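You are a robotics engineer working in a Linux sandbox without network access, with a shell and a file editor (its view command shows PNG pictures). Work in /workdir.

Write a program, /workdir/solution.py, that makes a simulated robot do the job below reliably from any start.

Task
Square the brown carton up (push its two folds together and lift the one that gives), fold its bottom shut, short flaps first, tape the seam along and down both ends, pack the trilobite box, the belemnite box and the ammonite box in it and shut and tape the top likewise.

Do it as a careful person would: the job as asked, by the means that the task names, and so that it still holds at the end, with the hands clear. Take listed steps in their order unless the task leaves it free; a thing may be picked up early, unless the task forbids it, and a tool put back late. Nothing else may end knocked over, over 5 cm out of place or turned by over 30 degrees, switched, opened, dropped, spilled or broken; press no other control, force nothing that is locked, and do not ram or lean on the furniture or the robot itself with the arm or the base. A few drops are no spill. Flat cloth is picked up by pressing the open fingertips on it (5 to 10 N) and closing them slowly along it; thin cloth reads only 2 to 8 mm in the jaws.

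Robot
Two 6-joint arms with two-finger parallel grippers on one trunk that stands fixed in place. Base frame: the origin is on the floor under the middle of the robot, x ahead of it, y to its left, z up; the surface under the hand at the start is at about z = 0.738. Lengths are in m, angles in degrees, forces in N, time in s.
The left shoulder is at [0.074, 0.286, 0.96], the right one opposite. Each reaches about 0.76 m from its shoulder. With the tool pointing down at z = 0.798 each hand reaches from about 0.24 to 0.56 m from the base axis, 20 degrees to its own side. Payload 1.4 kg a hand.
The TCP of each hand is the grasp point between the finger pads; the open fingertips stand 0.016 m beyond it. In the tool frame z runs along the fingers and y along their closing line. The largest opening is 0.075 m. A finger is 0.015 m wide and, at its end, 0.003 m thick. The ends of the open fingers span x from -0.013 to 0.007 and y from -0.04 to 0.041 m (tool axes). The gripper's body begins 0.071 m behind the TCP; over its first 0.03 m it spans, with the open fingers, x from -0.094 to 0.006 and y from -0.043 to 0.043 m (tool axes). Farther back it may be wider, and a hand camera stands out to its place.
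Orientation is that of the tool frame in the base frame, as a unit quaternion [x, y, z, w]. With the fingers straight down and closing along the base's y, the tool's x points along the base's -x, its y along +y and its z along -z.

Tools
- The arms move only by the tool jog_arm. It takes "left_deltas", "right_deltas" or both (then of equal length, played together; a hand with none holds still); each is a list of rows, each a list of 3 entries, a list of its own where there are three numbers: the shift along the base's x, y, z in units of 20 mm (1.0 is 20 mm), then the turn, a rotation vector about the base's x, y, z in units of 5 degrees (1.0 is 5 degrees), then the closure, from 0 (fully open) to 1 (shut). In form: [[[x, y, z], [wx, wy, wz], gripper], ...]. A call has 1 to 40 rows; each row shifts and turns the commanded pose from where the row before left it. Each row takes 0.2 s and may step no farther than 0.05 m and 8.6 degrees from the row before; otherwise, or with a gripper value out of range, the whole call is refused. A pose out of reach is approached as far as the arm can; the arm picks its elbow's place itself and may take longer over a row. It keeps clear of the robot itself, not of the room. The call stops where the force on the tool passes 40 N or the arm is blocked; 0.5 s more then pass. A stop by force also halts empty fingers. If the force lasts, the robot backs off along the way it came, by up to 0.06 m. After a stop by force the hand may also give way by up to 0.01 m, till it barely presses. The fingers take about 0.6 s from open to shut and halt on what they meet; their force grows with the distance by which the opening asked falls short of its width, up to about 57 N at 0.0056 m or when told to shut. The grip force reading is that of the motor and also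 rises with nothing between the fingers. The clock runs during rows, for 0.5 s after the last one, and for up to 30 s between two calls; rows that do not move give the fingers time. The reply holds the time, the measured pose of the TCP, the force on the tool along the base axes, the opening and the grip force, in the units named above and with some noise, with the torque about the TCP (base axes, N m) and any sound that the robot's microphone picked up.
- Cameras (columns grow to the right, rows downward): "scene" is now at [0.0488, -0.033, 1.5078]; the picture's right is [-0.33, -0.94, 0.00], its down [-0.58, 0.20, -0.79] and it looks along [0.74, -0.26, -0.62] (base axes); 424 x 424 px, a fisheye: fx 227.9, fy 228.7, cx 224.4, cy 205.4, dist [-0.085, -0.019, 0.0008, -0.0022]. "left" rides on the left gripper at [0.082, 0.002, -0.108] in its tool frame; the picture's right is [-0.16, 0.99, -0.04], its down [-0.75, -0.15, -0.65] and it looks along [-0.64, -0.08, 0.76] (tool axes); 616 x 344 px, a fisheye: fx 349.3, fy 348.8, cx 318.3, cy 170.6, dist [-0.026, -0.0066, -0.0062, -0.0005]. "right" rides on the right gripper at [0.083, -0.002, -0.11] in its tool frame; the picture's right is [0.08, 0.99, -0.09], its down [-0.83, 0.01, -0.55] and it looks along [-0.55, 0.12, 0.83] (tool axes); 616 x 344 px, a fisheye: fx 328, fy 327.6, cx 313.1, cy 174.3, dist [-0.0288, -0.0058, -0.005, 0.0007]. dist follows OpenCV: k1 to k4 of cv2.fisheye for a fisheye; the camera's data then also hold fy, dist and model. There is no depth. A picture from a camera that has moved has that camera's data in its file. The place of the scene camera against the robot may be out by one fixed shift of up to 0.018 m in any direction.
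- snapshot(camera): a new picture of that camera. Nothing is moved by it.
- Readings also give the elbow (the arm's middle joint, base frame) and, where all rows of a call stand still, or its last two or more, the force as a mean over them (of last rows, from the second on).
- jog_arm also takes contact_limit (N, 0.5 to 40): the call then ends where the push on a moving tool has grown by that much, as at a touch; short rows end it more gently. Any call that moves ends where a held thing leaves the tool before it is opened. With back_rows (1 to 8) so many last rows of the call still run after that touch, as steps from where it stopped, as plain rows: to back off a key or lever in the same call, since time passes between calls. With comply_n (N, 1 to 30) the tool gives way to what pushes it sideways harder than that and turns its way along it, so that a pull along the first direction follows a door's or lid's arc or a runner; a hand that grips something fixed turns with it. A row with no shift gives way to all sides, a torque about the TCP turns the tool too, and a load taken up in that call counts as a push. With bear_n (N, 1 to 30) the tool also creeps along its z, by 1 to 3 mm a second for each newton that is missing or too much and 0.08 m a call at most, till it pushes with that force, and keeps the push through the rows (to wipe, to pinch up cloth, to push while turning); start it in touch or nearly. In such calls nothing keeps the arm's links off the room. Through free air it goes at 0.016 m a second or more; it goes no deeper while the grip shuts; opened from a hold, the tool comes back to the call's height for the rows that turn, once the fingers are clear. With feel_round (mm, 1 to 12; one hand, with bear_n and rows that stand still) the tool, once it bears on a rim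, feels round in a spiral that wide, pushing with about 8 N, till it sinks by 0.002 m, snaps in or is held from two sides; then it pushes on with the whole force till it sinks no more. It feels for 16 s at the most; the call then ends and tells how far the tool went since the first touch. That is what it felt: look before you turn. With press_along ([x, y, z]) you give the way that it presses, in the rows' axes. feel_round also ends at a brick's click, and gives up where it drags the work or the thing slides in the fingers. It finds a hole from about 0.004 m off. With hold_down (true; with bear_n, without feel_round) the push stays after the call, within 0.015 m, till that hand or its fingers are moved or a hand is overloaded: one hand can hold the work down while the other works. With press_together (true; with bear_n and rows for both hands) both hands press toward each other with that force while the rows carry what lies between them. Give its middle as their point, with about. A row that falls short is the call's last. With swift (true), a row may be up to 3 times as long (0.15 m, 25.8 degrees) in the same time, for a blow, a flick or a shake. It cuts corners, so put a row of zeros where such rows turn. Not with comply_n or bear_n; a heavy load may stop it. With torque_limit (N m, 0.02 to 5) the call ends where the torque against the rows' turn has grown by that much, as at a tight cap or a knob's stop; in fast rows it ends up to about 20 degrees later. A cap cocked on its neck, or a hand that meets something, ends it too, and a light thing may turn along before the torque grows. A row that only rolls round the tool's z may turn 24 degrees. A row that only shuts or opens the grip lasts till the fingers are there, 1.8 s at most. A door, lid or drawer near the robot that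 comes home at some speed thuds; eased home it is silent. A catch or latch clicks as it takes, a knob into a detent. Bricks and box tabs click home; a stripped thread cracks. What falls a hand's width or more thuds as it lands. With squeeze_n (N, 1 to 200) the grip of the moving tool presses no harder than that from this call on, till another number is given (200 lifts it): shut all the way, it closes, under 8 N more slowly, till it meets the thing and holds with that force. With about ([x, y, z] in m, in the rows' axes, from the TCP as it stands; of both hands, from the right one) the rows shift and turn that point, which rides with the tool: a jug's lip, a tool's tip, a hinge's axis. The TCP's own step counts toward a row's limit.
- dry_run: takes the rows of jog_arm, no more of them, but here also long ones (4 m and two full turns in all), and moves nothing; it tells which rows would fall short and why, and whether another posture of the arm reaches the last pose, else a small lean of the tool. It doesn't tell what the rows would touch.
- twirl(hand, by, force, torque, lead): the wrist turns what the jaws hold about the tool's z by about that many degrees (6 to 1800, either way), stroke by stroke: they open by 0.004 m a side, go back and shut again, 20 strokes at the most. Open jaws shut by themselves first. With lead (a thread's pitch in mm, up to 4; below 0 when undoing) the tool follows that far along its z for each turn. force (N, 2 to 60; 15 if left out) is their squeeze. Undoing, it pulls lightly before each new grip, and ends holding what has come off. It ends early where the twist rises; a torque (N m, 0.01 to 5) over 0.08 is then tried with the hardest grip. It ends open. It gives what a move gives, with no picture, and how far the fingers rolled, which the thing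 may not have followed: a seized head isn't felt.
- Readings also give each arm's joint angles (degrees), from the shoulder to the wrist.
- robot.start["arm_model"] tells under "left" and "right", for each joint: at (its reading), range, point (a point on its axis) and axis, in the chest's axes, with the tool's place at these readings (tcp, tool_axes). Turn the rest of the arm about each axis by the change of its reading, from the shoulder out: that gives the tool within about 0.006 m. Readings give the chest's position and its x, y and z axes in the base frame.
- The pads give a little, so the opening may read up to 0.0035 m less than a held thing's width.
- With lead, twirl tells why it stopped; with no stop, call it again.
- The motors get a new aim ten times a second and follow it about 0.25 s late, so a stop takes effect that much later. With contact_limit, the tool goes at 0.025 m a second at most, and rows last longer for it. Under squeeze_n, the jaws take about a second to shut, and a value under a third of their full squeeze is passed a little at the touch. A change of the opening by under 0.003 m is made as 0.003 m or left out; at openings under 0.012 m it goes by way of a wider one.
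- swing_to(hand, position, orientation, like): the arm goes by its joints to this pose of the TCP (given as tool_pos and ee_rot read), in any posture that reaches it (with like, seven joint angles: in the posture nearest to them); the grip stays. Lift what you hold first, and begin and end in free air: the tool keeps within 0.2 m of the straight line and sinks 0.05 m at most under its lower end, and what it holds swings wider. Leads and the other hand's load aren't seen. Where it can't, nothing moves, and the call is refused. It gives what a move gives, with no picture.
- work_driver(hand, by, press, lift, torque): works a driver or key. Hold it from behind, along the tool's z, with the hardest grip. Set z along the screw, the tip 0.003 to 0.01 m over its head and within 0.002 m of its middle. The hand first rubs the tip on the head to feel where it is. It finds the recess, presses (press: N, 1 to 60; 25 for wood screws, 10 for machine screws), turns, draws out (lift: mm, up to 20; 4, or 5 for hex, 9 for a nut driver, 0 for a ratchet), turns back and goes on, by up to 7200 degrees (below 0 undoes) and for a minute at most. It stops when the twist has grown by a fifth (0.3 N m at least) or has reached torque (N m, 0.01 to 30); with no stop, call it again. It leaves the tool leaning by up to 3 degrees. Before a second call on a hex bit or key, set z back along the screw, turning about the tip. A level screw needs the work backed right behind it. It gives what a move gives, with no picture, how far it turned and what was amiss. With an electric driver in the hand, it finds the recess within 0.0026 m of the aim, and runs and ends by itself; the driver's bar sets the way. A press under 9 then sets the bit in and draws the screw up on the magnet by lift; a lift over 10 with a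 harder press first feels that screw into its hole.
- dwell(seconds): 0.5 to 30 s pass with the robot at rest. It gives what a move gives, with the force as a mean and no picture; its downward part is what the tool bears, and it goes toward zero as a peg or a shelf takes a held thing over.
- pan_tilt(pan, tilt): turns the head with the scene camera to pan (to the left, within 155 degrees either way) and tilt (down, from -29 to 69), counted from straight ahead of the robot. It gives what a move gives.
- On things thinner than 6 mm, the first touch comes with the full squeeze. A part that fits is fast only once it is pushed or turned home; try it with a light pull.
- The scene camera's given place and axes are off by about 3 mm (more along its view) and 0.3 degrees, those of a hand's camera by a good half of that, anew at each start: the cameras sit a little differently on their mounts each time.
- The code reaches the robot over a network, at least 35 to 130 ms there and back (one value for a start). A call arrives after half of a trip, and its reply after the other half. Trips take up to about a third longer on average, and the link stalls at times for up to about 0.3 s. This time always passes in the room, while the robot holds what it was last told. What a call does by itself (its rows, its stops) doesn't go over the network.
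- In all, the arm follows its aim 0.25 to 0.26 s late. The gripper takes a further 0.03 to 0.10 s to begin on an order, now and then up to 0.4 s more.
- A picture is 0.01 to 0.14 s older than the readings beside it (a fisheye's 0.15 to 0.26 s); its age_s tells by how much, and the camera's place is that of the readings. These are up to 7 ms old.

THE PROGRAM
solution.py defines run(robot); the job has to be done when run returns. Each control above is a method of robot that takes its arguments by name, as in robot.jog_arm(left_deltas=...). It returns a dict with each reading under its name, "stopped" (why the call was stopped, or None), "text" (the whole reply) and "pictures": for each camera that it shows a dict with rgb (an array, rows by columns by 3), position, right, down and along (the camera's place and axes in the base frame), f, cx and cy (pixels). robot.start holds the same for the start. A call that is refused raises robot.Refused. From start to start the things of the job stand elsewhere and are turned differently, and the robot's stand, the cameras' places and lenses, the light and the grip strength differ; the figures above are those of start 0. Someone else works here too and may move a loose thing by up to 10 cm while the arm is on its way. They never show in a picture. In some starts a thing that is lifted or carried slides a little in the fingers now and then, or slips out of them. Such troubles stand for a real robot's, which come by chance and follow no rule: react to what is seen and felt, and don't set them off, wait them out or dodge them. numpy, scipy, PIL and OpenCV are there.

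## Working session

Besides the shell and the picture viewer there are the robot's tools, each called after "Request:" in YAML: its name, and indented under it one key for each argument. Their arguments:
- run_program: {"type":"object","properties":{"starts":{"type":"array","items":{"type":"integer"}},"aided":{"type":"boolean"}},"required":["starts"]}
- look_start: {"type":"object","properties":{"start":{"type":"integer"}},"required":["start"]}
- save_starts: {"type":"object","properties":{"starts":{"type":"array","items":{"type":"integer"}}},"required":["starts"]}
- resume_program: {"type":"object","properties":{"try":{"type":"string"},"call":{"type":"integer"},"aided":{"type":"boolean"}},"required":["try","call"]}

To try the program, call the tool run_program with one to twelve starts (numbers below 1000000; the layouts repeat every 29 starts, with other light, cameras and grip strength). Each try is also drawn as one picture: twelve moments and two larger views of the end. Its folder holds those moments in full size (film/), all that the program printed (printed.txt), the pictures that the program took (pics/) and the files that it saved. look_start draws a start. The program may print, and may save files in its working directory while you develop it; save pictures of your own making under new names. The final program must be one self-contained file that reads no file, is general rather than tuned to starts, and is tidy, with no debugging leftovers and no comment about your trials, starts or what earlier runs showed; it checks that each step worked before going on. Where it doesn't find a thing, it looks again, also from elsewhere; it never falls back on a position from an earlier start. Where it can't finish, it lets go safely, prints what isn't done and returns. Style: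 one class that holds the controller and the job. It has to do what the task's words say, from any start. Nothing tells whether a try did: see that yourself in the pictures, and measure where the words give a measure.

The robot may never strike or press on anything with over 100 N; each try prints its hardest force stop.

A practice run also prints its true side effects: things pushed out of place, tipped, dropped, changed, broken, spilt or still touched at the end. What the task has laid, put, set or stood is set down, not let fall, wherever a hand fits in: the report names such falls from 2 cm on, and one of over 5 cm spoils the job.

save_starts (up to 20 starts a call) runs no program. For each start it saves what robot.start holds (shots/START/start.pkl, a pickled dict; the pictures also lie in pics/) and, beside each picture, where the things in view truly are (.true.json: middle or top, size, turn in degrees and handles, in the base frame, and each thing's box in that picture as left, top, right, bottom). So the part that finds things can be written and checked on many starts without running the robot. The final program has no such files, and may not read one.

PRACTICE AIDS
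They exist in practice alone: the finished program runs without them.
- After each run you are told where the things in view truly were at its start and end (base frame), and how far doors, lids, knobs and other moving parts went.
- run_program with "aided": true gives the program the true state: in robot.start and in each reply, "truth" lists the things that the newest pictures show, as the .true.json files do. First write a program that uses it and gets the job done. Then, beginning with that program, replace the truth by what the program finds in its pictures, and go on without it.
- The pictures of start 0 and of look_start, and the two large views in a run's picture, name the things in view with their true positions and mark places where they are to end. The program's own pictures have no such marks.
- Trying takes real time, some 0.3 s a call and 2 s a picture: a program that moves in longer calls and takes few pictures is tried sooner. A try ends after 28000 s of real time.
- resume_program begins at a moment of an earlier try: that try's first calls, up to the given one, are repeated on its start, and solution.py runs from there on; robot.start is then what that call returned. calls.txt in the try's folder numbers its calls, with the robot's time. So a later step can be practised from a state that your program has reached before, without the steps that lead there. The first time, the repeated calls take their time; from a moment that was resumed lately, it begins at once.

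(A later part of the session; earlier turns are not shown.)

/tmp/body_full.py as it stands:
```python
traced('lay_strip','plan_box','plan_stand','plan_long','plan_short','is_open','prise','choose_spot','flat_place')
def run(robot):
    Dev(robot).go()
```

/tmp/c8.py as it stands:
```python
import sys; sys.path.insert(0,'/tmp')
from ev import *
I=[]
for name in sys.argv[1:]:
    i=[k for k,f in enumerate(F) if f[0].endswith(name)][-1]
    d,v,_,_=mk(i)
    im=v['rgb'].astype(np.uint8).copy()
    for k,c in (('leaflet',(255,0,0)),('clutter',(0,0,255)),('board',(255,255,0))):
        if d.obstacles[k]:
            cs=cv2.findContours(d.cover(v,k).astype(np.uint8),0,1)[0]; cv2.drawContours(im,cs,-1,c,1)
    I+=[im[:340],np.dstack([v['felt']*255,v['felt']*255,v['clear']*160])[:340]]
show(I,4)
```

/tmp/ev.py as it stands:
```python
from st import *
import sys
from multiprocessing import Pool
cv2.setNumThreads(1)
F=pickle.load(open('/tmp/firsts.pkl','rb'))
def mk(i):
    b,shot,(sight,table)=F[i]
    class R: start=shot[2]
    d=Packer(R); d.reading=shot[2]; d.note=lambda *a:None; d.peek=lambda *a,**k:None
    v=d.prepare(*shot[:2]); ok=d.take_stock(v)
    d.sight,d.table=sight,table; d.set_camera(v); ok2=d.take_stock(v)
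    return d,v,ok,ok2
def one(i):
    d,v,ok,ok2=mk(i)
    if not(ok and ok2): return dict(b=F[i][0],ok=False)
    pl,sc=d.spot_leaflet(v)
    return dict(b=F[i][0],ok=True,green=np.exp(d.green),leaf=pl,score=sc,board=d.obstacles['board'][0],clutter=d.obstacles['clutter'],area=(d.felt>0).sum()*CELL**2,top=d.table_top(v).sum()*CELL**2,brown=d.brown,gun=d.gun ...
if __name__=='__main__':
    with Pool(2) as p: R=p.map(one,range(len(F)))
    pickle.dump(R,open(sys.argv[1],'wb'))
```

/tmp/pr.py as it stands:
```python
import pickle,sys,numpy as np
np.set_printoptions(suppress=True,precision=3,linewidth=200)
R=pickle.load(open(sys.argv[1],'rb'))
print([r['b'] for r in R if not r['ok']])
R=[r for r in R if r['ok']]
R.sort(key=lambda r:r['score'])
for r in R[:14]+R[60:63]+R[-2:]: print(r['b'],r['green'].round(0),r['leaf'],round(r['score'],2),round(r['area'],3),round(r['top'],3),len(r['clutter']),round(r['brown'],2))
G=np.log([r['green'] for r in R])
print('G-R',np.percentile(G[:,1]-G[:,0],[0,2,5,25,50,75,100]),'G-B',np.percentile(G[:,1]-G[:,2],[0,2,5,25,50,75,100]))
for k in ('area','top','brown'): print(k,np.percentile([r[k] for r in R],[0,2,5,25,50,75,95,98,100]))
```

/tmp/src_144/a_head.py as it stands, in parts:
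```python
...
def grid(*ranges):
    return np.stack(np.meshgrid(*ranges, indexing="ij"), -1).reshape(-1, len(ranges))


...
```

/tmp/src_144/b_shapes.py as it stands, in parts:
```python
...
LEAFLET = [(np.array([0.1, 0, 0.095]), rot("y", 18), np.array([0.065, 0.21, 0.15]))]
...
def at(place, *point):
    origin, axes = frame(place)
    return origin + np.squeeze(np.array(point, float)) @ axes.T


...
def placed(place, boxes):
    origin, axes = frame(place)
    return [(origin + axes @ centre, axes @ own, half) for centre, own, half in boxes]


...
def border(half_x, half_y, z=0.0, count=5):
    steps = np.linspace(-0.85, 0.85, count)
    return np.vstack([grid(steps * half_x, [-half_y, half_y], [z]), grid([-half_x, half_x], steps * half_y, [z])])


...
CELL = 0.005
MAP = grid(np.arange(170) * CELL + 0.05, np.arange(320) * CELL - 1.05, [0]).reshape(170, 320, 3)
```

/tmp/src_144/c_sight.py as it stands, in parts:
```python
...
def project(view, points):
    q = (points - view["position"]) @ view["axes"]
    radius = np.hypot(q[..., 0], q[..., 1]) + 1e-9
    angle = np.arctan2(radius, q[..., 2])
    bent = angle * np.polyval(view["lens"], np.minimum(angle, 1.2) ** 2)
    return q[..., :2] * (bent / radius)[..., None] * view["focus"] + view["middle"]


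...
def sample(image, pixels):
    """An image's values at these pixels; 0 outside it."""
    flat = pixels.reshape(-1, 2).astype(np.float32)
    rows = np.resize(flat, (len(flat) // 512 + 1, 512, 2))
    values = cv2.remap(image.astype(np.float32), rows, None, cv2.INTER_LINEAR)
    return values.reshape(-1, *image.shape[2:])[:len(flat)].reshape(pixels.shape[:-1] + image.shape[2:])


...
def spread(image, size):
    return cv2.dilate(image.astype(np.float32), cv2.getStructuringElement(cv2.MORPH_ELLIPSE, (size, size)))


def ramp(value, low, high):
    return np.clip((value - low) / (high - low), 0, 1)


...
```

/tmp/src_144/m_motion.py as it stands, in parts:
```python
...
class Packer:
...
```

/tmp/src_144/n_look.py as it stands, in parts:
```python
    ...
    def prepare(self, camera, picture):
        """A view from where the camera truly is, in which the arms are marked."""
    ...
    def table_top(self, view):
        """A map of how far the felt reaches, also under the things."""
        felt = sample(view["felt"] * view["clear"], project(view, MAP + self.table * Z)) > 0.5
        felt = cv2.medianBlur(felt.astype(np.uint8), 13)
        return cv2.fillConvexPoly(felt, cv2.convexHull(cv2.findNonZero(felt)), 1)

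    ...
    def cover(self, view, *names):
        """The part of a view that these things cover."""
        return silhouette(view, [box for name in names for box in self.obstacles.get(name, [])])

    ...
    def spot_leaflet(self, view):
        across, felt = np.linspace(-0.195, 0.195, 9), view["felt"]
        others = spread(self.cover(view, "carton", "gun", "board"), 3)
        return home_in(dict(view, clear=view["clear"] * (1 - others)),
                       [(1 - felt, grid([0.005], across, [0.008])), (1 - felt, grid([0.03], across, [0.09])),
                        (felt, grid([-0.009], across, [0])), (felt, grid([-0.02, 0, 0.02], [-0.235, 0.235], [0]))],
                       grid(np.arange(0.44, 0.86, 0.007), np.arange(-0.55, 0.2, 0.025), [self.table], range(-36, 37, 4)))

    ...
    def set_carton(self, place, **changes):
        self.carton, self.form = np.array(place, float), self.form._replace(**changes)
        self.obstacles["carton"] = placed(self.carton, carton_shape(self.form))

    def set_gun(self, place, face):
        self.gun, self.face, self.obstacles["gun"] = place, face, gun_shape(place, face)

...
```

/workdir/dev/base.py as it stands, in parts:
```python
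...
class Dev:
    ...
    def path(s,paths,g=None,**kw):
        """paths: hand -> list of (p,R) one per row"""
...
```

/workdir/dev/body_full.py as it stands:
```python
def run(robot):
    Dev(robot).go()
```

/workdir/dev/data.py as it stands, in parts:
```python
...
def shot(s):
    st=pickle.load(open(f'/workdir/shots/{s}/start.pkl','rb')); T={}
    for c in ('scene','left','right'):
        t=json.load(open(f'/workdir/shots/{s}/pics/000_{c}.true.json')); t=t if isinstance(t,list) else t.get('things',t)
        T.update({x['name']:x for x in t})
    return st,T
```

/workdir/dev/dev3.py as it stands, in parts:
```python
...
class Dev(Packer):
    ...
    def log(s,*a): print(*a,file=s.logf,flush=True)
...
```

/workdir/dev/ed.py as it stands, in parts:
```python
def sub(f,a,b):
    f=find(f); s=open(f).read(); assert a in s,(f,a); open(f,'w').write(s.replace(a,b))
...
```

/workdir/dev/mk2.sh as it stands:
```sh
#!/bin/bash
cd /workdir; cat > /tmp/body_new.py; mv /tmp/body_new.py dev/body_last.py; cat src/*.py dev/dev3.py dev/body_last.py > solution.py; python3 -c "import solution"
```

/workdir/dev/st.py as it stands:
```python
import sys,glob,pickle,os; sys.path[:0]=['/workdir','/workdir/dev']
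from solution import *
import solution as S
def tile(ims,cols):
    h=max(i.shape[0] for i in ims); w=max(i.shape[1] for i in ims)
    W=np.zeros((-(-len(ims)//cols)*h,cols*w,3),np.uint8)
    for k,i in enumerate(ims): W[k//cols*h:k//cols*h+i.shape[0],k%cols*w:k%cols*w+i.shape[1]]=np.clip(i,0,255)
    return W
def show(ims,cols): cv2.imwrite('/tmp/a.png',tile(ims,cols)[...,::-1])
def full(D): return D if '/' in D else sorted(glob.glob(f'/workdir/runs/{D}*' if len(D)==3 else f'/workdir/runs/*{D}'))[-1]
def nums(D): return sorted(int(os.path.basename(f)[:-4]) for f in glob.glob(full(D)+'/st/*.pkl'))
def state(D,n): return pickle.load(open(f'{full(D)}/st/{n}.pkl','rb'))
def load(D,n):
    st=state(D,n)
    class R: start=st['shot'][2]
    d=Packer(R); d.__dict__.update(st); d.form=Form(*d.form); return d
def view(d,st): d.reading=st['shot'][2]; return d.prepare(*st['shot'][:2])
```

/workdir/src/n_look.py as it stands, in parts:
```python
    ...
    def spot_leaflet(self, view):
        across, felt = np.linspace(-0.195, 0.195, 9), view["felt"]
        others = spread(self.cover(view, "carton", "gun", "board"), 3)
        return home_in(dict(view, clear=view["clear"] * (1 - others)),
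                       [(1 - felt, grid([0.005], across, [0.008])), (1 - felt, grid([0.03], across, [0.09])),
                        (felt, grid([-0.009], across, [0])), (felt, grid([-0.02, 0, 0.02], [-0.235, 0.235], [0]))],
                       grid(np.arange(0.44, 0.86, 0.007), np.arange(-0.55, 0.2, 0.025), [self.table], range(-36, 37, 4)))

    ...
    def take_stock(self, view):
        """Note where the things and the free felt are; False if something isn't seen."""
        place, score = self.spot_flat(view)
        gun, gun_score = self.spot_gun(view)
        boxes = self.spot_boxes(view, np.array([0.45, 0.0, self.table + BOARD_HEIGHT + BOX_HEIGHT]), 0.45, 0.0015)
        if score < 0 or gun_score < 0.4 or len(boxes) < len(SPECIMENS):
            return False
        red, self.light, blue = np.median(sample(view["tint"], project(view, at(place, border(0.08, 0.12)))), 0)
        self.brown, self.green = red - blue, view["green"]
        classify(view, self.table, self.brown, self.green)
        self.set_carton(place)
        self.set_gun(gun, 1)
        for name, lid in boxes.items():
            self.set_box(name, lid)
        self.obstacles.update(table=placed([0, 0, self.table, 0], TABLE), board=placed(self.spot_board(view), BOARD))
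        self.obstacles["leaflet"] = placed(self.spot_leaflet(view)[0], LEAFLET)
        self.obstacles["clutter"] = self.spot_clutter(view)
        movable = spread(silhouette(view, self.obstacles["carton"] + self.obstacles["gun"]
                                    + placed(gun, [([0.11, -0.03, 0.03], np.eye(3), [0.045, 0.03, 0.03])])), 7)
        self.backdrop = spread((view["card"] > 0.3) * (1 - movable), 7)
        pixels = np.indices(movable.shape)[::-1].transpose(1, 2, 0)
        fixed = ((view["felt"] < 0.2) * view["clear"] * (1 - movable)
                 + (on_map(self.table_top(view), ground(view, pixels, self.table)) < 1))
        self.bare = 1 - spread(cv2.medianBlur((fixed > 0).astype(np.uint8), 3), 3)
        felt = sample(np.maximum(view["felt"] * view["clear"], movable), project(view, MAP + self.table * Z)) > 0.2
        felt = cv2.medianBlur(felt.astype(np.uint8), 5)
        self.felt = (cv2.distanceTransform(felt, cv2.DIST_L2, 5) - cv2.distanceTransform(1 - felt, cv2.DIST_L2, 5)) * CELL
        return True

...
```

```bash
cd /workdir && cat dev/ed.py && python3 - <<'E'
import sys; sys.path.insert(0,'dev')
from ed import *
sub('n','''        across, felt = np.linspace(-0.195, 0.195, 9), view["felt"]
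''','''        """The place of the standing leaflet's front edge, which is brighter than the felt, and how well it matches."""
        across, felt, paper = np.linspace(-0.195, 0.195, 9), view["felt"], ramp(view["tint"][..., 0], 0.15, 0.45)
''')
sub('n','''[(1 - felt, grid([0.005], across, [0.008])), (1 - felt, grid([0.03], across, [0.09])),
                        (felt, grid([-0.009], across, [0])),''','''[(paper, grid([0.005], across, [0.008])), (np.maximum(paper, 1 - felt), grid([0.03], across, [0.09])),
                        (1 - paper, grid([-0.009], across, [0])),''')
sub('n','''        self.obstacles["leaflet"] = placed(self.spot_leaflet(view)[0], LEAFLET)
''','''        leaflet, score = self.spot_leaflet(view)
        if score < 0.4:
            return False
        self.obstacles["leaflet"] = placed(leaflet, LEAFLET)
''')
E
dev/mk2.sh < dev/body_full.py; dev/py /tmp/ev.py /tmp/ev1.pkl; python3 /tmp/pr.py /tmp/ev1.pkl | head -5; python3 - <<'E'
import pickle,numpy as np
np.set_printoptions(suppress=True,precision=3,linewidth=200)
R=pickle.load(open('/tmp/ev1.pkl','rb'))
L=np.array([int(r['b'].split('start')[1])%29 for r in R])
B=np.array([r['board'][0][:2] for r in R])
E=np.array([b-np.median(B[L==l],0) for b,l in zip(B,L)])
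for k in np.argsort(-np.abs(E).max(1))[:4]: print('board',R[k]['b'],E[k])
for r in R:
    if len(r['clutter'])!=1: print(r['b'],[(c[0][:2],c[2][:2]) for c in r['clutter']])
E
```

```text
def sub(f,a,b):
    f=find(f); s=open(f).read(); assert a in s,(f,a); open(f,'w').write(s.replace(a,b))
def between(f,a,b,new):
    f=find(f); s=open(f).read(); i=s.index(a); j=s.index(b,i+1) if b else len(s); open(f,'w').write(s[:i]+new+s[j:])
def find(f):
    import glob; return f if '/' in f else glob.glob(f'/workdir/src/{f}*')[0]
def add(f,new): open(find(f),'a').write(new)
[]
127_start500036 [73. 81. 67.] [ 0.704 -0.085  0.751 -3.2  ] 0.94 0.658 0.791 1 0.53
133_start500065 [ 94. 102.  79.] [ 0.703 -0.092  0.751 -3.2  ] 0.94 0.654 0.802 1 0.66
143_start500094 [84. 93. 78.] [ 0.707 -0.103  0.751 -1.6  ] 0.94 0.707 0.846 1 0.45
120_start2947 [70. 81. 74.] [ 0.701 -0.084  0.75  -2.8  ] 0.95 0.661 0.806 1 0.71
board 120_start2936 [-0.034 -0.   ]
board 133_start500063 [0.016 0.011]
board 123_start500034 [-0.011  0.   ]
board 106_start2916 [ 0.011 -0.002]
094_start2041 [(array([0.725, 0.46 ]), array([0.085, 0.17 ])), (array([ 0.621, -0.744]), array([0.119, 0.067]))]
094_start2043 [(array([0.763, 0.482]), array([0.062, 0.133])), (array([ 0.564, -0.698]), array([0.114, 0.067])), (array([ 0.432, -0.993]), array([0.058, 0.092]))]
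101_start2057 [(array([ 0.539, -0.731]), array([0.103, 0.067])), (array([ 0.407, -0.995]), array([0.055, 0.077]))]
101_start2058 [(array([ 0.504, -0.703]), array([0.114, 0.066])), (array([ 0.415, -0.99 ]), array([0.06 , 0.075]))]
107_start2915 [(array([0.786, 0.253]), array([0.038, 0.112])), (array([ 0.55 , -0.913]), array([0.113, 0.07 ]))]
127_start500039 [(array([0.775, 0.22 ]), array([0.03, 0.08])), (array([ 0.525, -0.927]), array([0.122, 0.07 ]))]
127_start500045 [(array([0.785, 0.427]), array([0.048, 0.11 ])), (array([ 0.539, -0.73 ]), array([0.102, 0.069]))]
133_start500061 [(array([0.755, 0.455]), array([0.09, 0.14])), (array([ 0.545, -0.754]), array([0.115, 0.067]))]
138_start500082 [(array([0.723, 0.38 ]), array([0.165, 0.158])), (array([ 0.376, -0.874]), array([0.118, 0.066]))]
143_start500088 [(array([0.798, 0.258]), array([0.037, 0.098])), (array([ 0.575, -0.913]), array([0.107, 0.06 ]))]
143_start500092 [(array([0.706, 0.454]), array([0.158, 0.092])), (array([ 0.489, -0.771]), array([0.117, 0.067]))]
```

```bash
cd /workdir && cat > /tmp/c11.py <<'E'
import sys; sys.path.insert(0,'/tmp')
from ev import *
np.set_printoptions(suppress=True,precision=3,linewidth=200)
R=pickle.load(open('/tmp/ev1.pkl','rb'))
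def go(i):
    r=R[i]; b,shot,(sight,table)=F[i]
    class Rb: start=shot[2]
    self=d=Packer(Rb); d.reading=shot[2]; d.sight,d.table,d.green,d.brown=sight,table,np.log(r['green']),r['brown']
    view=v=d.prepare(*shot[:2]); d.set_carton(r['carton']); d.set_gun(r['gun'],1); d.obstacles['board']=[r['board']]; d.obstacles['leaflet']=placed(r['leaf'],LEAFLET)
    known = spread(self.cover(view, "carton", "gun", "leaflet", "board", *self.boxes), 11)
    other = sample((1 - view["felt"]) * view["clear"] * (1 - known), project(view, MAP + (self.table + 0.02) * Z)) > 0.6
    other = cv2.morphologyEx(cv2.medianBlur(other * self.table_top(view), 5), cv2.MORPH_OPEN, np.ones((9, 9)))
    out=[]
    for contour in cv2.findContours(other.T.copy(), cv2.RETR_EXTERNAL, cv2.CHAIN_APPROX_NONE)[0]:
        middle, size, turn = cv2.minAreaRect(contour)
        place, half = np.r_[MAP[0, 0, :2] + np.array(middle) * CELL, self.table + 0.02, turn], np.array(size) * CELL / 2
        f=sample(view["felt"], project(view, at(place, border(*half + 0.015)))).mean()
        if f>0.55 and half.max()<0.2: out.append(np.r_[i,place[:2],half,f,cv2.contourArea(contour)/np.prod(size)])
    return out
A=np.array([x for i in range(len(R)) for x in go(i)])
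print(A[A[:,2]>0]); B=A[(A[:,2]<0)&(A[:,2]>-0.96)]; print(len(B),np.percentile(B[:,5:],[0,2,10,50],axis=0))
E
time dev/py /tmp/c11.py
```

```text
[[  4.      0.725   0.46    0.085   0.17    0.762   0.694]
 [  5.      0.763   0.482   0.062   0.133   0.788   0.738]
 [ 11.      0.386   0.421   0.1     0.073   0.556   0.673]
 [ 23.      0.571   0.334   0.129   0.198   0.629   0.607]
 [ 23.      0.83    0.201   0.023   0.066   0.566   0.881]
 [ 30.      0.802   0.433   0.096   0.03    0.64    0.835]
 [ 31.      0.51    0.363   0.118   0.115   0.654   0.896]
 [ 34.      0.498   0.365   0.123   0.123   0.651   0.883]
 [ 34.      0.786   0.253   0.038   0.112   0.76    0.79 ]
 [ 44.      0.52    0.462   0.058   0.165   0.56    0.636]
 [ 45.      0.402   0.407   0.116   0.144   0.623   0.806]
 [ 51.      0.425   0.38    0.125   0.135   0.662   0.843]
 [ 58.      0.875   0.385   0.02    0.02    0.593   1.   ]
 [ 65.      0.477   0.345   0.129   0.125   0.65    0.889]
 [ 65.      0.775   0.22    0.03    0.08    0.708   0.896]
 [ 71.      0.785   0.427   0.048   0.11    0.713   0.832]
 [ 74.      0.654   0.503   0.097   0.034   0.613   0.737]
 [ 86.      0.758   0.425   0.06    0.138   0.817   0.666]
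 [ 87.      0.493   0.365   0.122   0.122   0.653   0.885]
 [ 94.      0.455   0.37    0.125   0.115   0.65    0.937]
 [107.      0.396   0.371   0.117   0.155   0.599   0.821]
 [107.      0.723   0.38    0.165   0.158   0.778   0.444]
 [109.      0.738   0.427   0.083   0.133   0.611   0.598]
 [113.      0.51    0.369   0.121   0.112   0.655   0.908]
 [113.      0.798   0.258   0.037   0.098   0.725   0.835]
 [117.      0.708   0.454   0.156   0.092   0.841   0.484]
 [125.      0.698   0.45    0.145   0.073   0.61    0.623]
 [128.      0.74    0.41    0.02    0.03    0.575   1.   ]]
134 [[0.581 0.686]
 [0.753 0.703]
 [0.859 0.711]
 [0.925 0.738]]
real	0m12.572s
user	0m11.149s
sys	0m1.411s
```

```bash
cd /workdir && N=$(python3 -c "
import pickle;R=pickle.load(open('/tmp/ev1.pkl','rb'));print(*[R[i]['b'] for i in (34,94,107,117)])"); echo $N; dev/py /tmp/c8.py $N
```

```text
107_start2915 133_start500069 138_start500082 143_start500092
```

View /tmp/a.png

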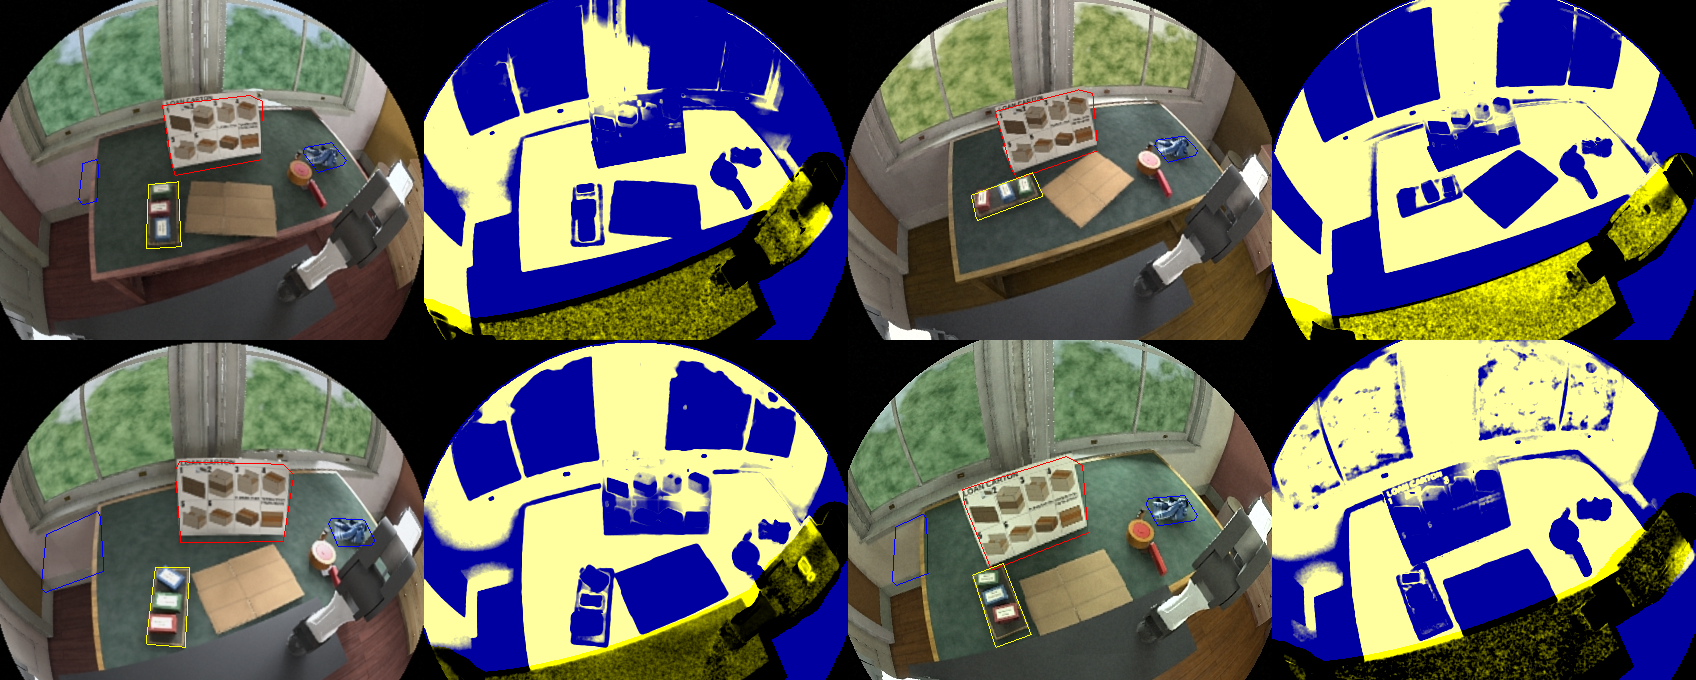

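```bash
cd /workdir && rm -rf /tmp/src_145 && cp -r src /tmp/src_145; df -h /workdir | tail -1
```

```text
/dev/vda        252G   55G   27G  68% /
```

Request:
run_program:
  starts: [500103,500108,500109,500110,500111,500112,500113,500114,500115,500116,500117,500118]

```text
start 500103: the program ran to its end; ended at 1063 s after 575 calls; force stops 0; side effects: none; picture: runs/145_start500103/film.png
truly, at the start (base frame, m): brown carton middle [0.38, -0.174, 0.732], turned -71.0 degrees; trilobite box middle [0.425, 0.197, 0.755], turned -160.0 degrees; brown carton inside top [0.343, -0.187, 0.804], turned -71.0 degrees; belemnite box middle [0.382, 0.258, 0.755], turned -151.0 degrees; ammonite box middle [0.44, 0.122, 0.755], turned 38.0 degrees; brown carton left bottom flap middle [0.297, -0.172, 0.738], turned to 0.0 degrees (shut 90.0, open 0.0); brown carton left wall middle [0.37, -0.146, 0.738], turned to 2.0 degrees (shut 90.0, open 0.0); brown carton front bottom flap middle [0.303, -0.201, 0.732], turned to 0.0 degrees (shut 90.0, open 0.0); brown carton left top flap middle [0.443, -0.12, 0.738], turned to 0.0 degrees (shut 90.0, open 0.0); brown carton front top flap middle [0.457, -0.147, 0.732], turned to 0.0 degrees (shut 90.0, open 0.0); loan board middle [0.419, 0.191, 0.736], turned 23.0 degrees; brown carton back bottom flap middle [0.35, -0.333, 0.741], turned to 0.0 degrees (shut 90.0, open 0.0); brown carton back wall middle [0.427, -0.306, 0.741], turned to 178.0 degrees (shut 90.0, open 0.0); brown carton back top flap middle [0.503, -0.279, 0.741], turned to 0.0 degrees (shut 90.0, open 0.0)
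truly, at the end (base frame, m): brown carton middle [0.526, -0.185, 0.778], turned -82.0 degrees; ammonite box middle [0.471, -0.197, 0.751], turned 9.0 degrees; red tape gun middle [0.418, -0.493, 0.759], turned -10.0 degrees; brown carton right top flap middle [0.464, -0.264, 0.819], turned to 90.0 degrees (shut 90.0, open 0.0); brown carton right wall middle [0.471, -0.299, 0.778], turned to 87.3 degrees (shut 90.0, open 0.0); brown carton back top flap middle [0.421, -0.207, 0.823], turned to 90.3 degrees (shut 90.0, open 0.0); brown carton back wall middle [0.385, -0.212, 0.778], turned to 92.7 degrees (shut 90.0, open 0.0); brown carton right bottom flap middle [0.464, -0.264, 0.736], turned to 89.7 degrees (shut 90.0, open 0.0); brown carton front top flap middle [0.491, -0.19, 0.823], turned to 90.3 degrees (shut 90.0, open 0.0); loan board middle [0.419, 0.191, 0.736], turned 23.0 degrees; brown carton left top flap middle [0.448, -0.133, 0.819], turned to 90.0 degrees (shut 90.0, open 0.0)
truly, parts that move: brown carton left bottom flap turns from 90 (shut) to 0 (open) degrees: 0 at the start, 0 to 111.2 on the way, 89.7 at the end; brown carton left wall turns from 90 (shut) to 0 (open) degrees: 2 at the start, 2 to 135 on the way, 87.3 at the end; brown carton front bottom flap turns from 90 (shut) to 0 (open) degrees: 0 at the start, -0.1 to 90.4 on the way, 90 at the end; brown carton left top flap turns from 90 (shut) to 0 (open) degrees: 0 at the start, 0 to 111.8 on the way, 90 at the end; brown carton front top flap turns from 90 (shut) to 0 (open) degrees: 0 at the start, -3.1 to 90.4 on the way, 90.3 at the end; brown carton back bottom flap turns from 90 (shut) to 0 (open) degrees: 0 at the start, -4.6 to 90.4 on the way, 90 at the end; brown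 carton back wall turns from 90 (shut) to 0 (open) degrees: 178 at the start, 45 to 178 on the way, 92.7 at the end; brown carton back top flap turns from 90 (shut) to 0 (open) degrees: 0 at the start, -6.5 to 90.4 on the way, 90.3 at the end

start 500108: the program ran to its end; ended at 1136 s after 599 calls; force stops 0; side effects: none; picture: runs/145_start500108/film.png
truly, at the start (base frame, m): brown carton middle [0.498, -0.193, 0.733], turned -107.0 degrees; trilobite box middle [0.527, 0.188, 0.756], turned -55.0 degrees; brown carton inside top [0.461, -0.181, 0.805], turned -107.0 degrees; belemnite box middle [0.475, 0.028, 0.756], turned 168.0 degrees; ammonite box middle [0.489, 0.098, 0.756], turned 160.0 degrees; brown carton front bottom flap middle [0.421, -0.169, 0.733], turned to 0.0 degrees (shut 90.0, open 0.0); brown carton back bottom flap middle [0.38, -0.303, 0.742], turned to 0.0 degrees (shut 90.0, open 0.0); brown carton left bottom flap middle [0.433, -0.141, 0.739], turned to 0.0 degrees (shut 90.0, open 0.0); brown carton right bottom flap middle [0.375, -0.333, 0.736], turned to -0.0 degrees (shut 90.0, open 0.0); brown carton left wall middle [0.507, -0.164, 0.739], turned to 2.0 degrees (shut 90.0, open 0.0); brown carton back wall middle [0.458, -0.327, 0.742], turned to 178.0 degrees (shut 90.0, open 0.0); brown carton left top flap middle [0.581, -0.186, 0.739], turned to 0.0 degrees (shut 90.0, open 0.0); brown carton front top flap middle [0.576, -0.216, 0.733], turned to 0.0 degrees (shut 90.0, open 0.0); brown carton back top flap middle [0.536, -0.35, 0.742], turned to 0.0 degrees (shut 90.0, open 0.0)
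truly, at the end (base frame, m): brown carton middle [0.552, -0.192, 0.779], turned -82.0 degrees; ammonite box middle [0.495, -0.201, 0.752], turned -173.0 degrees; brown carton right top flap middle [0.49, -0.27, 0.821], turned to 90.0 degrees (shut 90.0, open 0.0); brown carton back top flap middle [0.446, -0.212, 0.824], turned to 90.3 degrees (shut 90.0, open 0.0); brown carton right wall middle [0.496, -0.305, 0.779], turned to 87.9 degrees (shut 90.0, open 0.0); brown carton back wall middle [0.411, -0.217, 0.779], turned to 92.1 degrees (shut 90.0, open 0.0); red tape gun middle [0.512, -0.587, 0.76], turned 2.0 degrees; brown carton front top flap middle [0.517, -0.197, 0.824], turned to 90.3 degrees (shut 90.0, open 0.0); brown carton back bottom flap middle [0.446, -0.212, 0.733], turned to 90.0 degrees (shut 90.0, open 0.0); brown carton left top flap middle [0.474, -0.139, 0.821], turned to 90.0 degrees (shut 90.0, open 0.0); brown carton front bottom flap middle [0.517, -0.197, 0.733], turned to 90.0 degrees (shut 90.0, open 0.0)
truly, parts that move: brown carton front bottom flap turns from 90 (shut) to 0 (open) degrees: 0 at the start, -1.4 to 90.4 on the way, 90 at the end; brown carton back bottom flap turns from 90 (shut) to 0 (open) degrees: 0 at the start, -6.6 to 90.4 on the way, 90 at the end; brown carton left bottom flap turns from 90 (shut) to 0 (open) degrees: 0 at the start, 0 to 112.8 on the way, 89.7 at the end; brown carton right bottom flap turns from 90 (shut) to 0 (open) degrees: -0 at the start, -0 to 119 on the way, 89.7 at the end; brown carton left wall turns from 90 (shut) to 0 (open) degrees: 2 at the start, 2 to 135 on the way, 87.9 at the end; brown carton back wall turns from 90 (shut) to 0 (open) degrees: 178 at the start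, 45 to 178 on the way, 92.1 at the end; brown carton left top flap turns from 90 (shut) to 0 (open) degrees: 0 at the start, 0 to 116 on the way, 90 at the end; brown carton front top flap turns from 90 (shut) to 0 (open) degrees: 0 at the start, -3.5 to 90.4 on the way, 90.3 at the end

start 500109: the program ran to its end; ended at 1101 s after 601 calls; force stops 0; side effects: none; picture: runs/145_start500109/film.png
truly, at the start (base frame, m): brown carton middle [0.479, -0.183, 0.732], turned -72.0 degrees; trilobite box middle [0.557, 0.085, 0.755], turned -36.0 degrees; brown carton inside top [0.442, -0.195, 0.804], turned -72.0 degrees; belemnite box middle [0.585, 0.156, 0.755], turned 132.0 degrees; ammonite box middle [0.5, 0.021, 0.755], turned -113.0 degrees; brown carton left bottom flap middle [0.396, -0.178, 0.739], turned to 0.0 degrees (shut 90.0, open 0.0); brown carton front bottom flap middle [0.402, -0.208, 0.732], turned to 0.0 degrees (shut 90.0, open 0.0); brown carton left wall middle [0.47, -0.154, 0.739], turned to 2.0 degrees (shut 90.0, open 0.0); brown carton back bottom flap middle [0.445, -0.341, 0.741], turned to 0.0 degrees (shut 90.0, open 0.0); brown carton left top flap middle [0.544, -0.131, 0.739], turned to 0.0 degrees (shut 90.0, open 0.0); brown carton back wall middle [0.522, -0.316, 0.741], turned to 178.0 degrees (shut 90.0, open 0.0); brown carton front top flap middle [0.557, -0.158, 0.732], turned to 0.0 degrees (shut 90.0, open 0.0); brown carton back top flap middle [0.6, -0.291, 0.741], turned to 0.0 degrees (shut 90.0, open 0.0); loan board middle [0.55, 0.093, 0.736], turned -25.0 degrees; red tape gun middle [0.569, -0.562, 0.759], turned 14.0 degrees
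truly, at the end (base frame, m): brown carton middle [0.576, -0.199, 0.778], turned -85.0 degrees; trilobite box middle [0.521, -0.147, 0.755], turned 6.0 degrees; ammonite box middle [0.525, -0.211, 0.753], turned 5.0 degrees; brown carton right top flap middle [0.508, -0.275, 0.82], turned to 90.0 degrees (shut 90.0, open 0.0); brown carton back top flap middle [0.469, -0.215, 0.823], turned to 90.3 degrees (shut 90.0, open 0.0); brown carton right wall middle [0.513, -0.31, 0.778], turned to 87.2 degrees (shut 90.0, open 0.0); brown carton back wall middle [0.433, -0.218, 0.778], turned to 92.8 degrees (shut 90.0, open 0.0); brown carton front top flap middle [0.54, -0.202, 0.823], turned to 90.3 degrees (shut 90.0, open 0.0); red tape gun middle [0.561, -0.559, 0.759], turned 14.0 degrees; brown carton back bottom flap middle [0.469, -0.215, 0.732], turned to 90.0 degrees (shut 90.0, open 0.0); brown carton left top flap middle [0.5, -0.142, 0.82], turned to 90.0 degrees (shut 90.0, open 0.0)
truly, parts that move: brown carton left bottom flap turns from 90 (shut) to 0 (open) degrees: 0 at the start, 0 to 114.5 on the way, 89.7 at the end; brown carton front bottom flap turns from 90 (shut) to 0 (open) degrees: 0 at the start, -1.5 to 90.4 on the way, 90 at the end; brown carton left wall turns from 90 (shut) to 0 (open) degrees: 2 at the start, 2 to 135 on the way, 87.2 at the end; brown carton back bottom flap turns from 90 (shut) to 0 (open) degrees: 0 at the start, -4.6 to 90.4 on the way, 90 at the end; brown carton left top flap turns from 90 (shut) to 0 (open) degrees: 0 at the start, 0 to 110.2 on the way, 90 at the end; brown carton back wall turns from 90 (shut) to 0 (open) degrees: 178 at the start, 45 to 178 on the way, 92.8 at the end; brown carton front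 top flap turns from 90 (shut) to 0 (open) degrees: 0 at the start, -2.5 to 90.4 on the way, 90.3 at the end; brown carton back top flap turns from 90 (shut) to 0 (open) degrees: 0 at the start, -7 to 90.4 on the way, 90.3 at the end

start 500110: the program ran to its end; ended at 971 s after 531 calls; force stops 0; side effects: none; picture: runs/145_start500110/film.png
truly, at the start (base frame, m): brown carton middle [0.332, -0.206, 0.745], turned -65.0 degrees; trilobite box middle [0.439, 0.026, 0.77], turned -91.0 degrees; brown carton inside top [0.296, -0.222, 0.817], turned -65.0 degrees; belemnite box middle [0.358, 0.02, 0.77], turned 78.0 degrees; ammonite box middle [0.263, 0.024, 0.77], turned -103.0 degrees; loan board middle [0.35, 0.024, 0.75], turned -96.0 degrees; brown carton left bottom flap middle [0.249, -0.211, 0.751], turned to 0.0 degrees (shut 90.0, open 0.0); brown carton front bottom flap middle [0.258, -0.24, 0.745], turned to 0.0 degrees (shut 90.0, open 0.0); brown carton left wall middle [0.319, -0.179, 0.751], turned to 2.0 degrees (shut 90.0, open 0.0); brown carton back bottom flap middle [0.316, -0.367, 0.754], turned to 0.0 degrees (shut 90.0, open 0.0); brown carton back wall middle [0.39, -0.333, 0.754], turned to 178.0 degrees (shut 90.0, open 0.0); brown carton left top flap middle [0.39, -0.146, 0.751], turned to 0.0 degrees (shut 90.0, open 0.0); brown carton front top flap middle [0.406, -0.172, 0.745], turned to 0.0 degrees (shut 90.0, open 0.0); brown carton back top flap middle [0.464, -0.3, 0.754], turned to 0.0 degrees (shut 90.0, open 0.0); carton leaflet middle [0.653, -0.329, 0.876], turned -87.0 degrees; red tape gun middle [0.294, -0.609, 0.772], turned 6.0 degrees
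truly, at the end (base frame, m): brown carton middle [0.493, -0.214, 0.791], turned -84.0 degrees; trilobite box middle [0.435, -0.157, 0.768], turned 5.0 degrees; brown carton inside top [0.422, -0.222, 0.751], turned -84.0 degrees; belemnite box middle [0.451, -0.287, 0.768], turned -174.0 degrees; ammonite box middle [0.442, -0.223, 0.765], turned 7.0 degrees; brown carton right top flap middle [0.428, -0.291, 0.832], turned to 90.0 degrees (shut 90.0, open 0.0); red tape gun middle [0.295, -0.607, 0.772], turned 6.0 degrees; brown carton right wall middle [0.433, -0.326, 0.791], turned to 87.3 degrees (shut 90.0, open 0.0); brown carton back top flap middle [0.386, -0.233, 0.836], turned to 90.3 degrees (shut 90.0, open 0.0); brown carton back wall middle [0.351, -0.237, 0.791], turned to 92.7 degrees (shut 90.0, open 0.0); brown carton front top flap middle [0.457, -0.218, 0.836], turned to 90.3 degrees (shut 90.0, open 0.0); brown carton back bottom flap middle [0.386, -0.233, 0.745], turned to 90.0 degrees (shut 90.0, open 0.0); brown carton left top flap middle [0.416, -0.159, 0.832], turned to 90.0 degrees (shut 90.0, open 0.0); brown carton front bottom flap middle [0.457, -0.218, 0.745], turned to 90.0 degrees (shut 90.0, open 0.0); brown carton left bottom flap middle [0.416, -0.159, 0.749], turned to 89.7 degrees (shut 90.0, open 0.0); brown carton left wall middle [0.41, -0.124, 0.791], turned to 87.3 degrees (shut 90.0, open 0.0)
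truly, parts that move: brown carton left bottom flap turns from 90 (shut) to 0 (open) degrees: 0 at the start, 0 to 110 on the way, 89.7 at the end; brown carton front bottom flap turns from 90 (shut) to 0 (open) degrees: 0 at the start, 0 to 90.4 on the way, 90 at the end; brown carton left wall turns from 90 (shut) to 0 (open) degrees: 2 at the start, 2 to 135 on the way, 87.3 at the end; brown carton back bottom flap turns from 90 (shut) to 0 (open) degrees: 0 at the start, -11.9 to 90.4 on the way, 90 at the end; brown carton back wall turns from 90 (shut) to 0 (open) degrees: 178 at the start, 45 to 178 on the way, 92.7 at the end; brown carton left top flap turns from 90 (shut) to 0 (open) degrees: 0 at the start, 0 to 109.3 on the way, 90 at the end; brown carton front top flap turns from 90 (shut) to 0 (open) degrees: 0 at the start, -2.6 to 90.4 on the way, 90.3 at the end; brown carton back top flap turns from 90 (shut) to 0 (open) degrees: 0 at the start, -6.9 to 90.4 on the way, 90.3 at the end

start 500111: the program ran to its end; ended at 963 s after 541 calls; force stops 0; side effects: none; picture: runs/145_start500111/film.png
truly, at the start (base frame, m): brown carton middle [0.322, -0.213, 0.744], turned -88.0 degrees; trilobite box middle [0.426, -0.037, 0.769], turned 37.0 degrees; brown carton inside top [0.283, -0.214, 0.815], turned -88.0 degrees; belemnite box middle [0.347, -0.005, 0.769], turned 65.0 degrees; ammonite box middle [0.281, 0.032, 0.769], turned -108.0 degrees; brown carton left wall middle [0.321, -0.182, 0.75], turned to 2.0 degrees (shut 90.0, open 0.0); brown carton left bottom flap middle [0.244, -0.185, 0.75], turned to 0.0 degrees (shut 90.0, open 0.0); brown carton front bottom flap middle [0.241, -0.215, 0.744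], turned to 0.0 degrees (shut 90.0, open 0.0); brown carton back wall middle [0.327, -0.352, 0.752], turned to 178.0 degrees (shut 90.0, open 0.0); brown carton left top flap middle [0.399, -0.18, 0.75], turned to 0.0 degrees (shut 90.0, open 0.0); brown carton front top flap middle [0.404, -0.21, 0.744], turned to 0.0 degrees (shut 90.0, open 0.0); brown carton back bottom flap middle [0.246, -0.355, 0.752], turned to 0.0 degrees (shut 90.0, open 0.0); brown carton back top flap middle [0.408, -0.35, 0.752], turned to 0.0 degrees (shut 90.0, open 0.0); loan board middle [0.347, -0.005, 0.748], turned -112.0 degrees; carton leaflet middle [0.638, -0.354, 0.875], turned -109.0 degrees; red tape gun middle [0.284, -0.607, 0.771], turned -14.0 degrees
truly, at the end (base frame, m): brown carton middle [0.49, -0.254, 0.789], turned -91.0 degrees; trilobite box middle [0.44, -0.194, 0.768], turned -179.0 degrees; brown carton inside top [0.418, -0.252, 0.75], turned -91.0 degrees; belemnite box middle [0.437, -0.321, 0.768], turned 180.0 degrees; ammonite box middle [0.438, -0.257, 0.764], turned -3.0 degrees; brown carton right top flap middle [0.415, -0.321, 0.831], turned to 90.0 degrees (shut 90.0, open 0.0); brown carton right wall middle [0.416, -0.357, 0.789], turned to 87.9 degrees (shut 90.0, open 0.0); brown carton back top flap middle [0.382, -0.257, 0.835], turned to 90.3 degrees (shut 90.0, open 0.0); red tape gun middle [0.29, -0.61, 0.771], turned -13.0 degrees; brown carton back wall middle [0.346, -0.256, 0.789], turned to 92.1 degrees (shut 90.0, open 0.0); brown carton front top flap middle [0.454, -0.253, 0.835], turned to 90.3 degrees (shut 90.0, open 0.0); brown carton back bottom flap middle [0.382, -0.257, 0.744], turned to 90.0 degrees (shut 90.0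, open 0.0); brown carton left top flap middle [0.42, -0.189, 0.831], turned to 90.0 degrees (shut 90.0, open 0.0); brown carton front bottom flap middle [0.454, -0.253, 0.744], turned to 90.0 degrees (shut 90.0, open 0.0); brown carton left wall middle [0.42, -0.153, 0.789], turned to 87.9 degrees (shut 90.0, open 0.0); brown carton left bottom flap middle [0.42, -0.189, 0.747], turned to 89.7 degrees (shut 90.0, open 0.0)
truly, parts that move: brown carton left wall turns from 90 (shut) to 0 (open) degrees: 2 at the start, 2 to 135 on the way, 87.9 at the end; brown carton left bottom flap turns from 90 (shut) to 0 (open) degrees: 0 at the start, 0 to 111 on the way, 89.7 at the end; brown carton front bottom flap turns from 90 (shut) to 0 (open) degrees: 0 at the start, 0 to 90.4 on the way, 90 at the end; brown carton back wall turns from 90 (shut) to 0 (open) degrees: 178 at the start, 45 to 178 on the way, 92.1 at the end; brown carton left top flap turns from 90 (shut) to 0 (open) degrees: 0 at the start, 0 to 111.1 on the way, 90 at the end; brown carton front top flap turns from 90 (shut) to 0 (open) degrees: 0 at the start, -3 to 90.4 on the way, 90.3 at the end; brown carton back bottom flap turns from 90 (shut) to 0 (open) degrees: 0 at the start, -11.3 to 90.4 on the way, 90 at the end; brown carton back top flap turns from 90 (shut) to 0 (open) degrees: 0 at the start, -7.3 to 90.4 on the way, 90.3 at the end

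start 500112: the program ran to its end; ended at 999 s after 555 calls; force stops 0; side effects: none; picture: runs/145_start500112/film.png
truly, at the start (base frame, m): brown carton middle [0.446, -0.199, 0.737], turned -116.0 degrees; trilobite box middle [0.294, 0.064, 0.763], turned -103.0 degrees; brown carton inside top [0.41, -0.182, 0.809], turned -116.0 degrees; belemnite box middle [0.387, 0.063, 0.763], turned 100.0 degrees; ammonite box middle [0.455, 0.067, 0.763], turned 98.0 degrees; brown carton back bottom flap middle [0.311, -0.29, 0.746], turned to 0.0 degrees (shut 90.0, open 0.0); loan board middle [0.376, 0.062, 0.741], turned 94.0 degrees; brown carton front bottom flap middle [0.372, -0.164, 0.737], turned to 0.0 degrees (shut 90.0, open 0.0); brown carton left bottom flap middle [0.389, -0.138, 0.743], turned to 0.0 degrees (shut 90.0, open 0.0); brown carton back wall middle [0.384, -0.325, 0.746], turned to 178.0 degrees (shut 90.0, open 0.0); brown carton left wall middle [0.459, -0.172, 0.743], turned to 2.0 degrees (shut 90.0, open 0.0); brown carton back top flap middle [0.457, -0.361, 0.746], turned to 0.0 degrees (shut 90.0, open 0.0); brown carton front top flap middle [0.519, -0.235, 0.737], turned to 0.0 degrees (shut 90.0, open 0.0); brown carton left top flap middle [0.528, -0.206, 0.743], turned to 0.0 degrees (shut 90.0, open 0.0); carton leaflet middle [0.738, -0.342, 0.868], turned -95.0 degrees
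truly, at the end (base frame, m): brown carton middle [0.53, -0.184, 0.782], turned -83.0 degrees; ammonite box middle [0.472, -0.196, 0.758], turned 9.0 degrees; brown carton right top flap middle [0.466, -0.262, 0.824], turned to 90.0 degrees (shut 90.0, open 0.0); brown carton right wall middle [0.471, -0.297, 0.782], turned to 87.5 degrees (shut 90.0, open 0.0); brown carton back top flap middle [0.424, -0.203, 0.828], turned to 90.3 degrees (shut 90.0, open 0.0); red tape gun middle [0.401, -0.637, 0.765], turned -26.0 degrees; brown carton back wall middle [0.388, -0.207, 0.782], turned to 92.5 degrees (shut 90.0, open 0.0); brown carton front top flap middle [0.495, -0.188, 0.828], turned to 90.3 degrees (shut 90.0, open 0.0); brown carton back bottom flap middle [0.424, -0.203, 0.737], turned to 90.0 degrees (shut 90.0, open 0.0); brown carton left top flap middle [0.453, -0.13, 0.824], turned to 90.0 degrees (shut 90.0, open 0.0)
truly, parts that move: brown carton back bottom flap turns from 90 (shut) to 0 (open) degrees: 0 at the start, -7.4 to 90.4 on the way, 90 at the end; brown carton front bottom flap turns from 90 (shut) to 0 (open) degrees: 0 at the start, 0 to 90.4 on the way, 90 at the end; brown carton left bottom flap turns from 90 (shut) to 0 (open) degrees: 0 at the start, 0 to 113.2 on the way, 89.7 at the end; brown carton back wall turns from 90 (shut) to 0 (open) degrees: 178 at the start, 45 to 178 on the way, 92.5 at the end; brown carton left wall turns from 90 (shut) to 0 (open) degrees: 2 at the start, 2 to 135 on the way, 87.5 at the end; brown carton back top flap turns from 90 (shut) to 0 (open) degrees: 0 at the start, -7.8 to 90.4 on the way, 90.3 at the end; brown carton front top flap turns from 90 (shut) to 0 (open) degrees: 0 at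 the start, -4.1 to 90.4 on the way, 90.3 at the end; brown carton left top flap turns from 90 (shut) to 0 (open) degrees: 0 at the start, 0 to 108.5 on the way, 90 at the end

start 500113: the program ran to its end; ended at 1046 s after 564 calls; force stops 0; side effects: none; picture: runs/145_start500113/film.png
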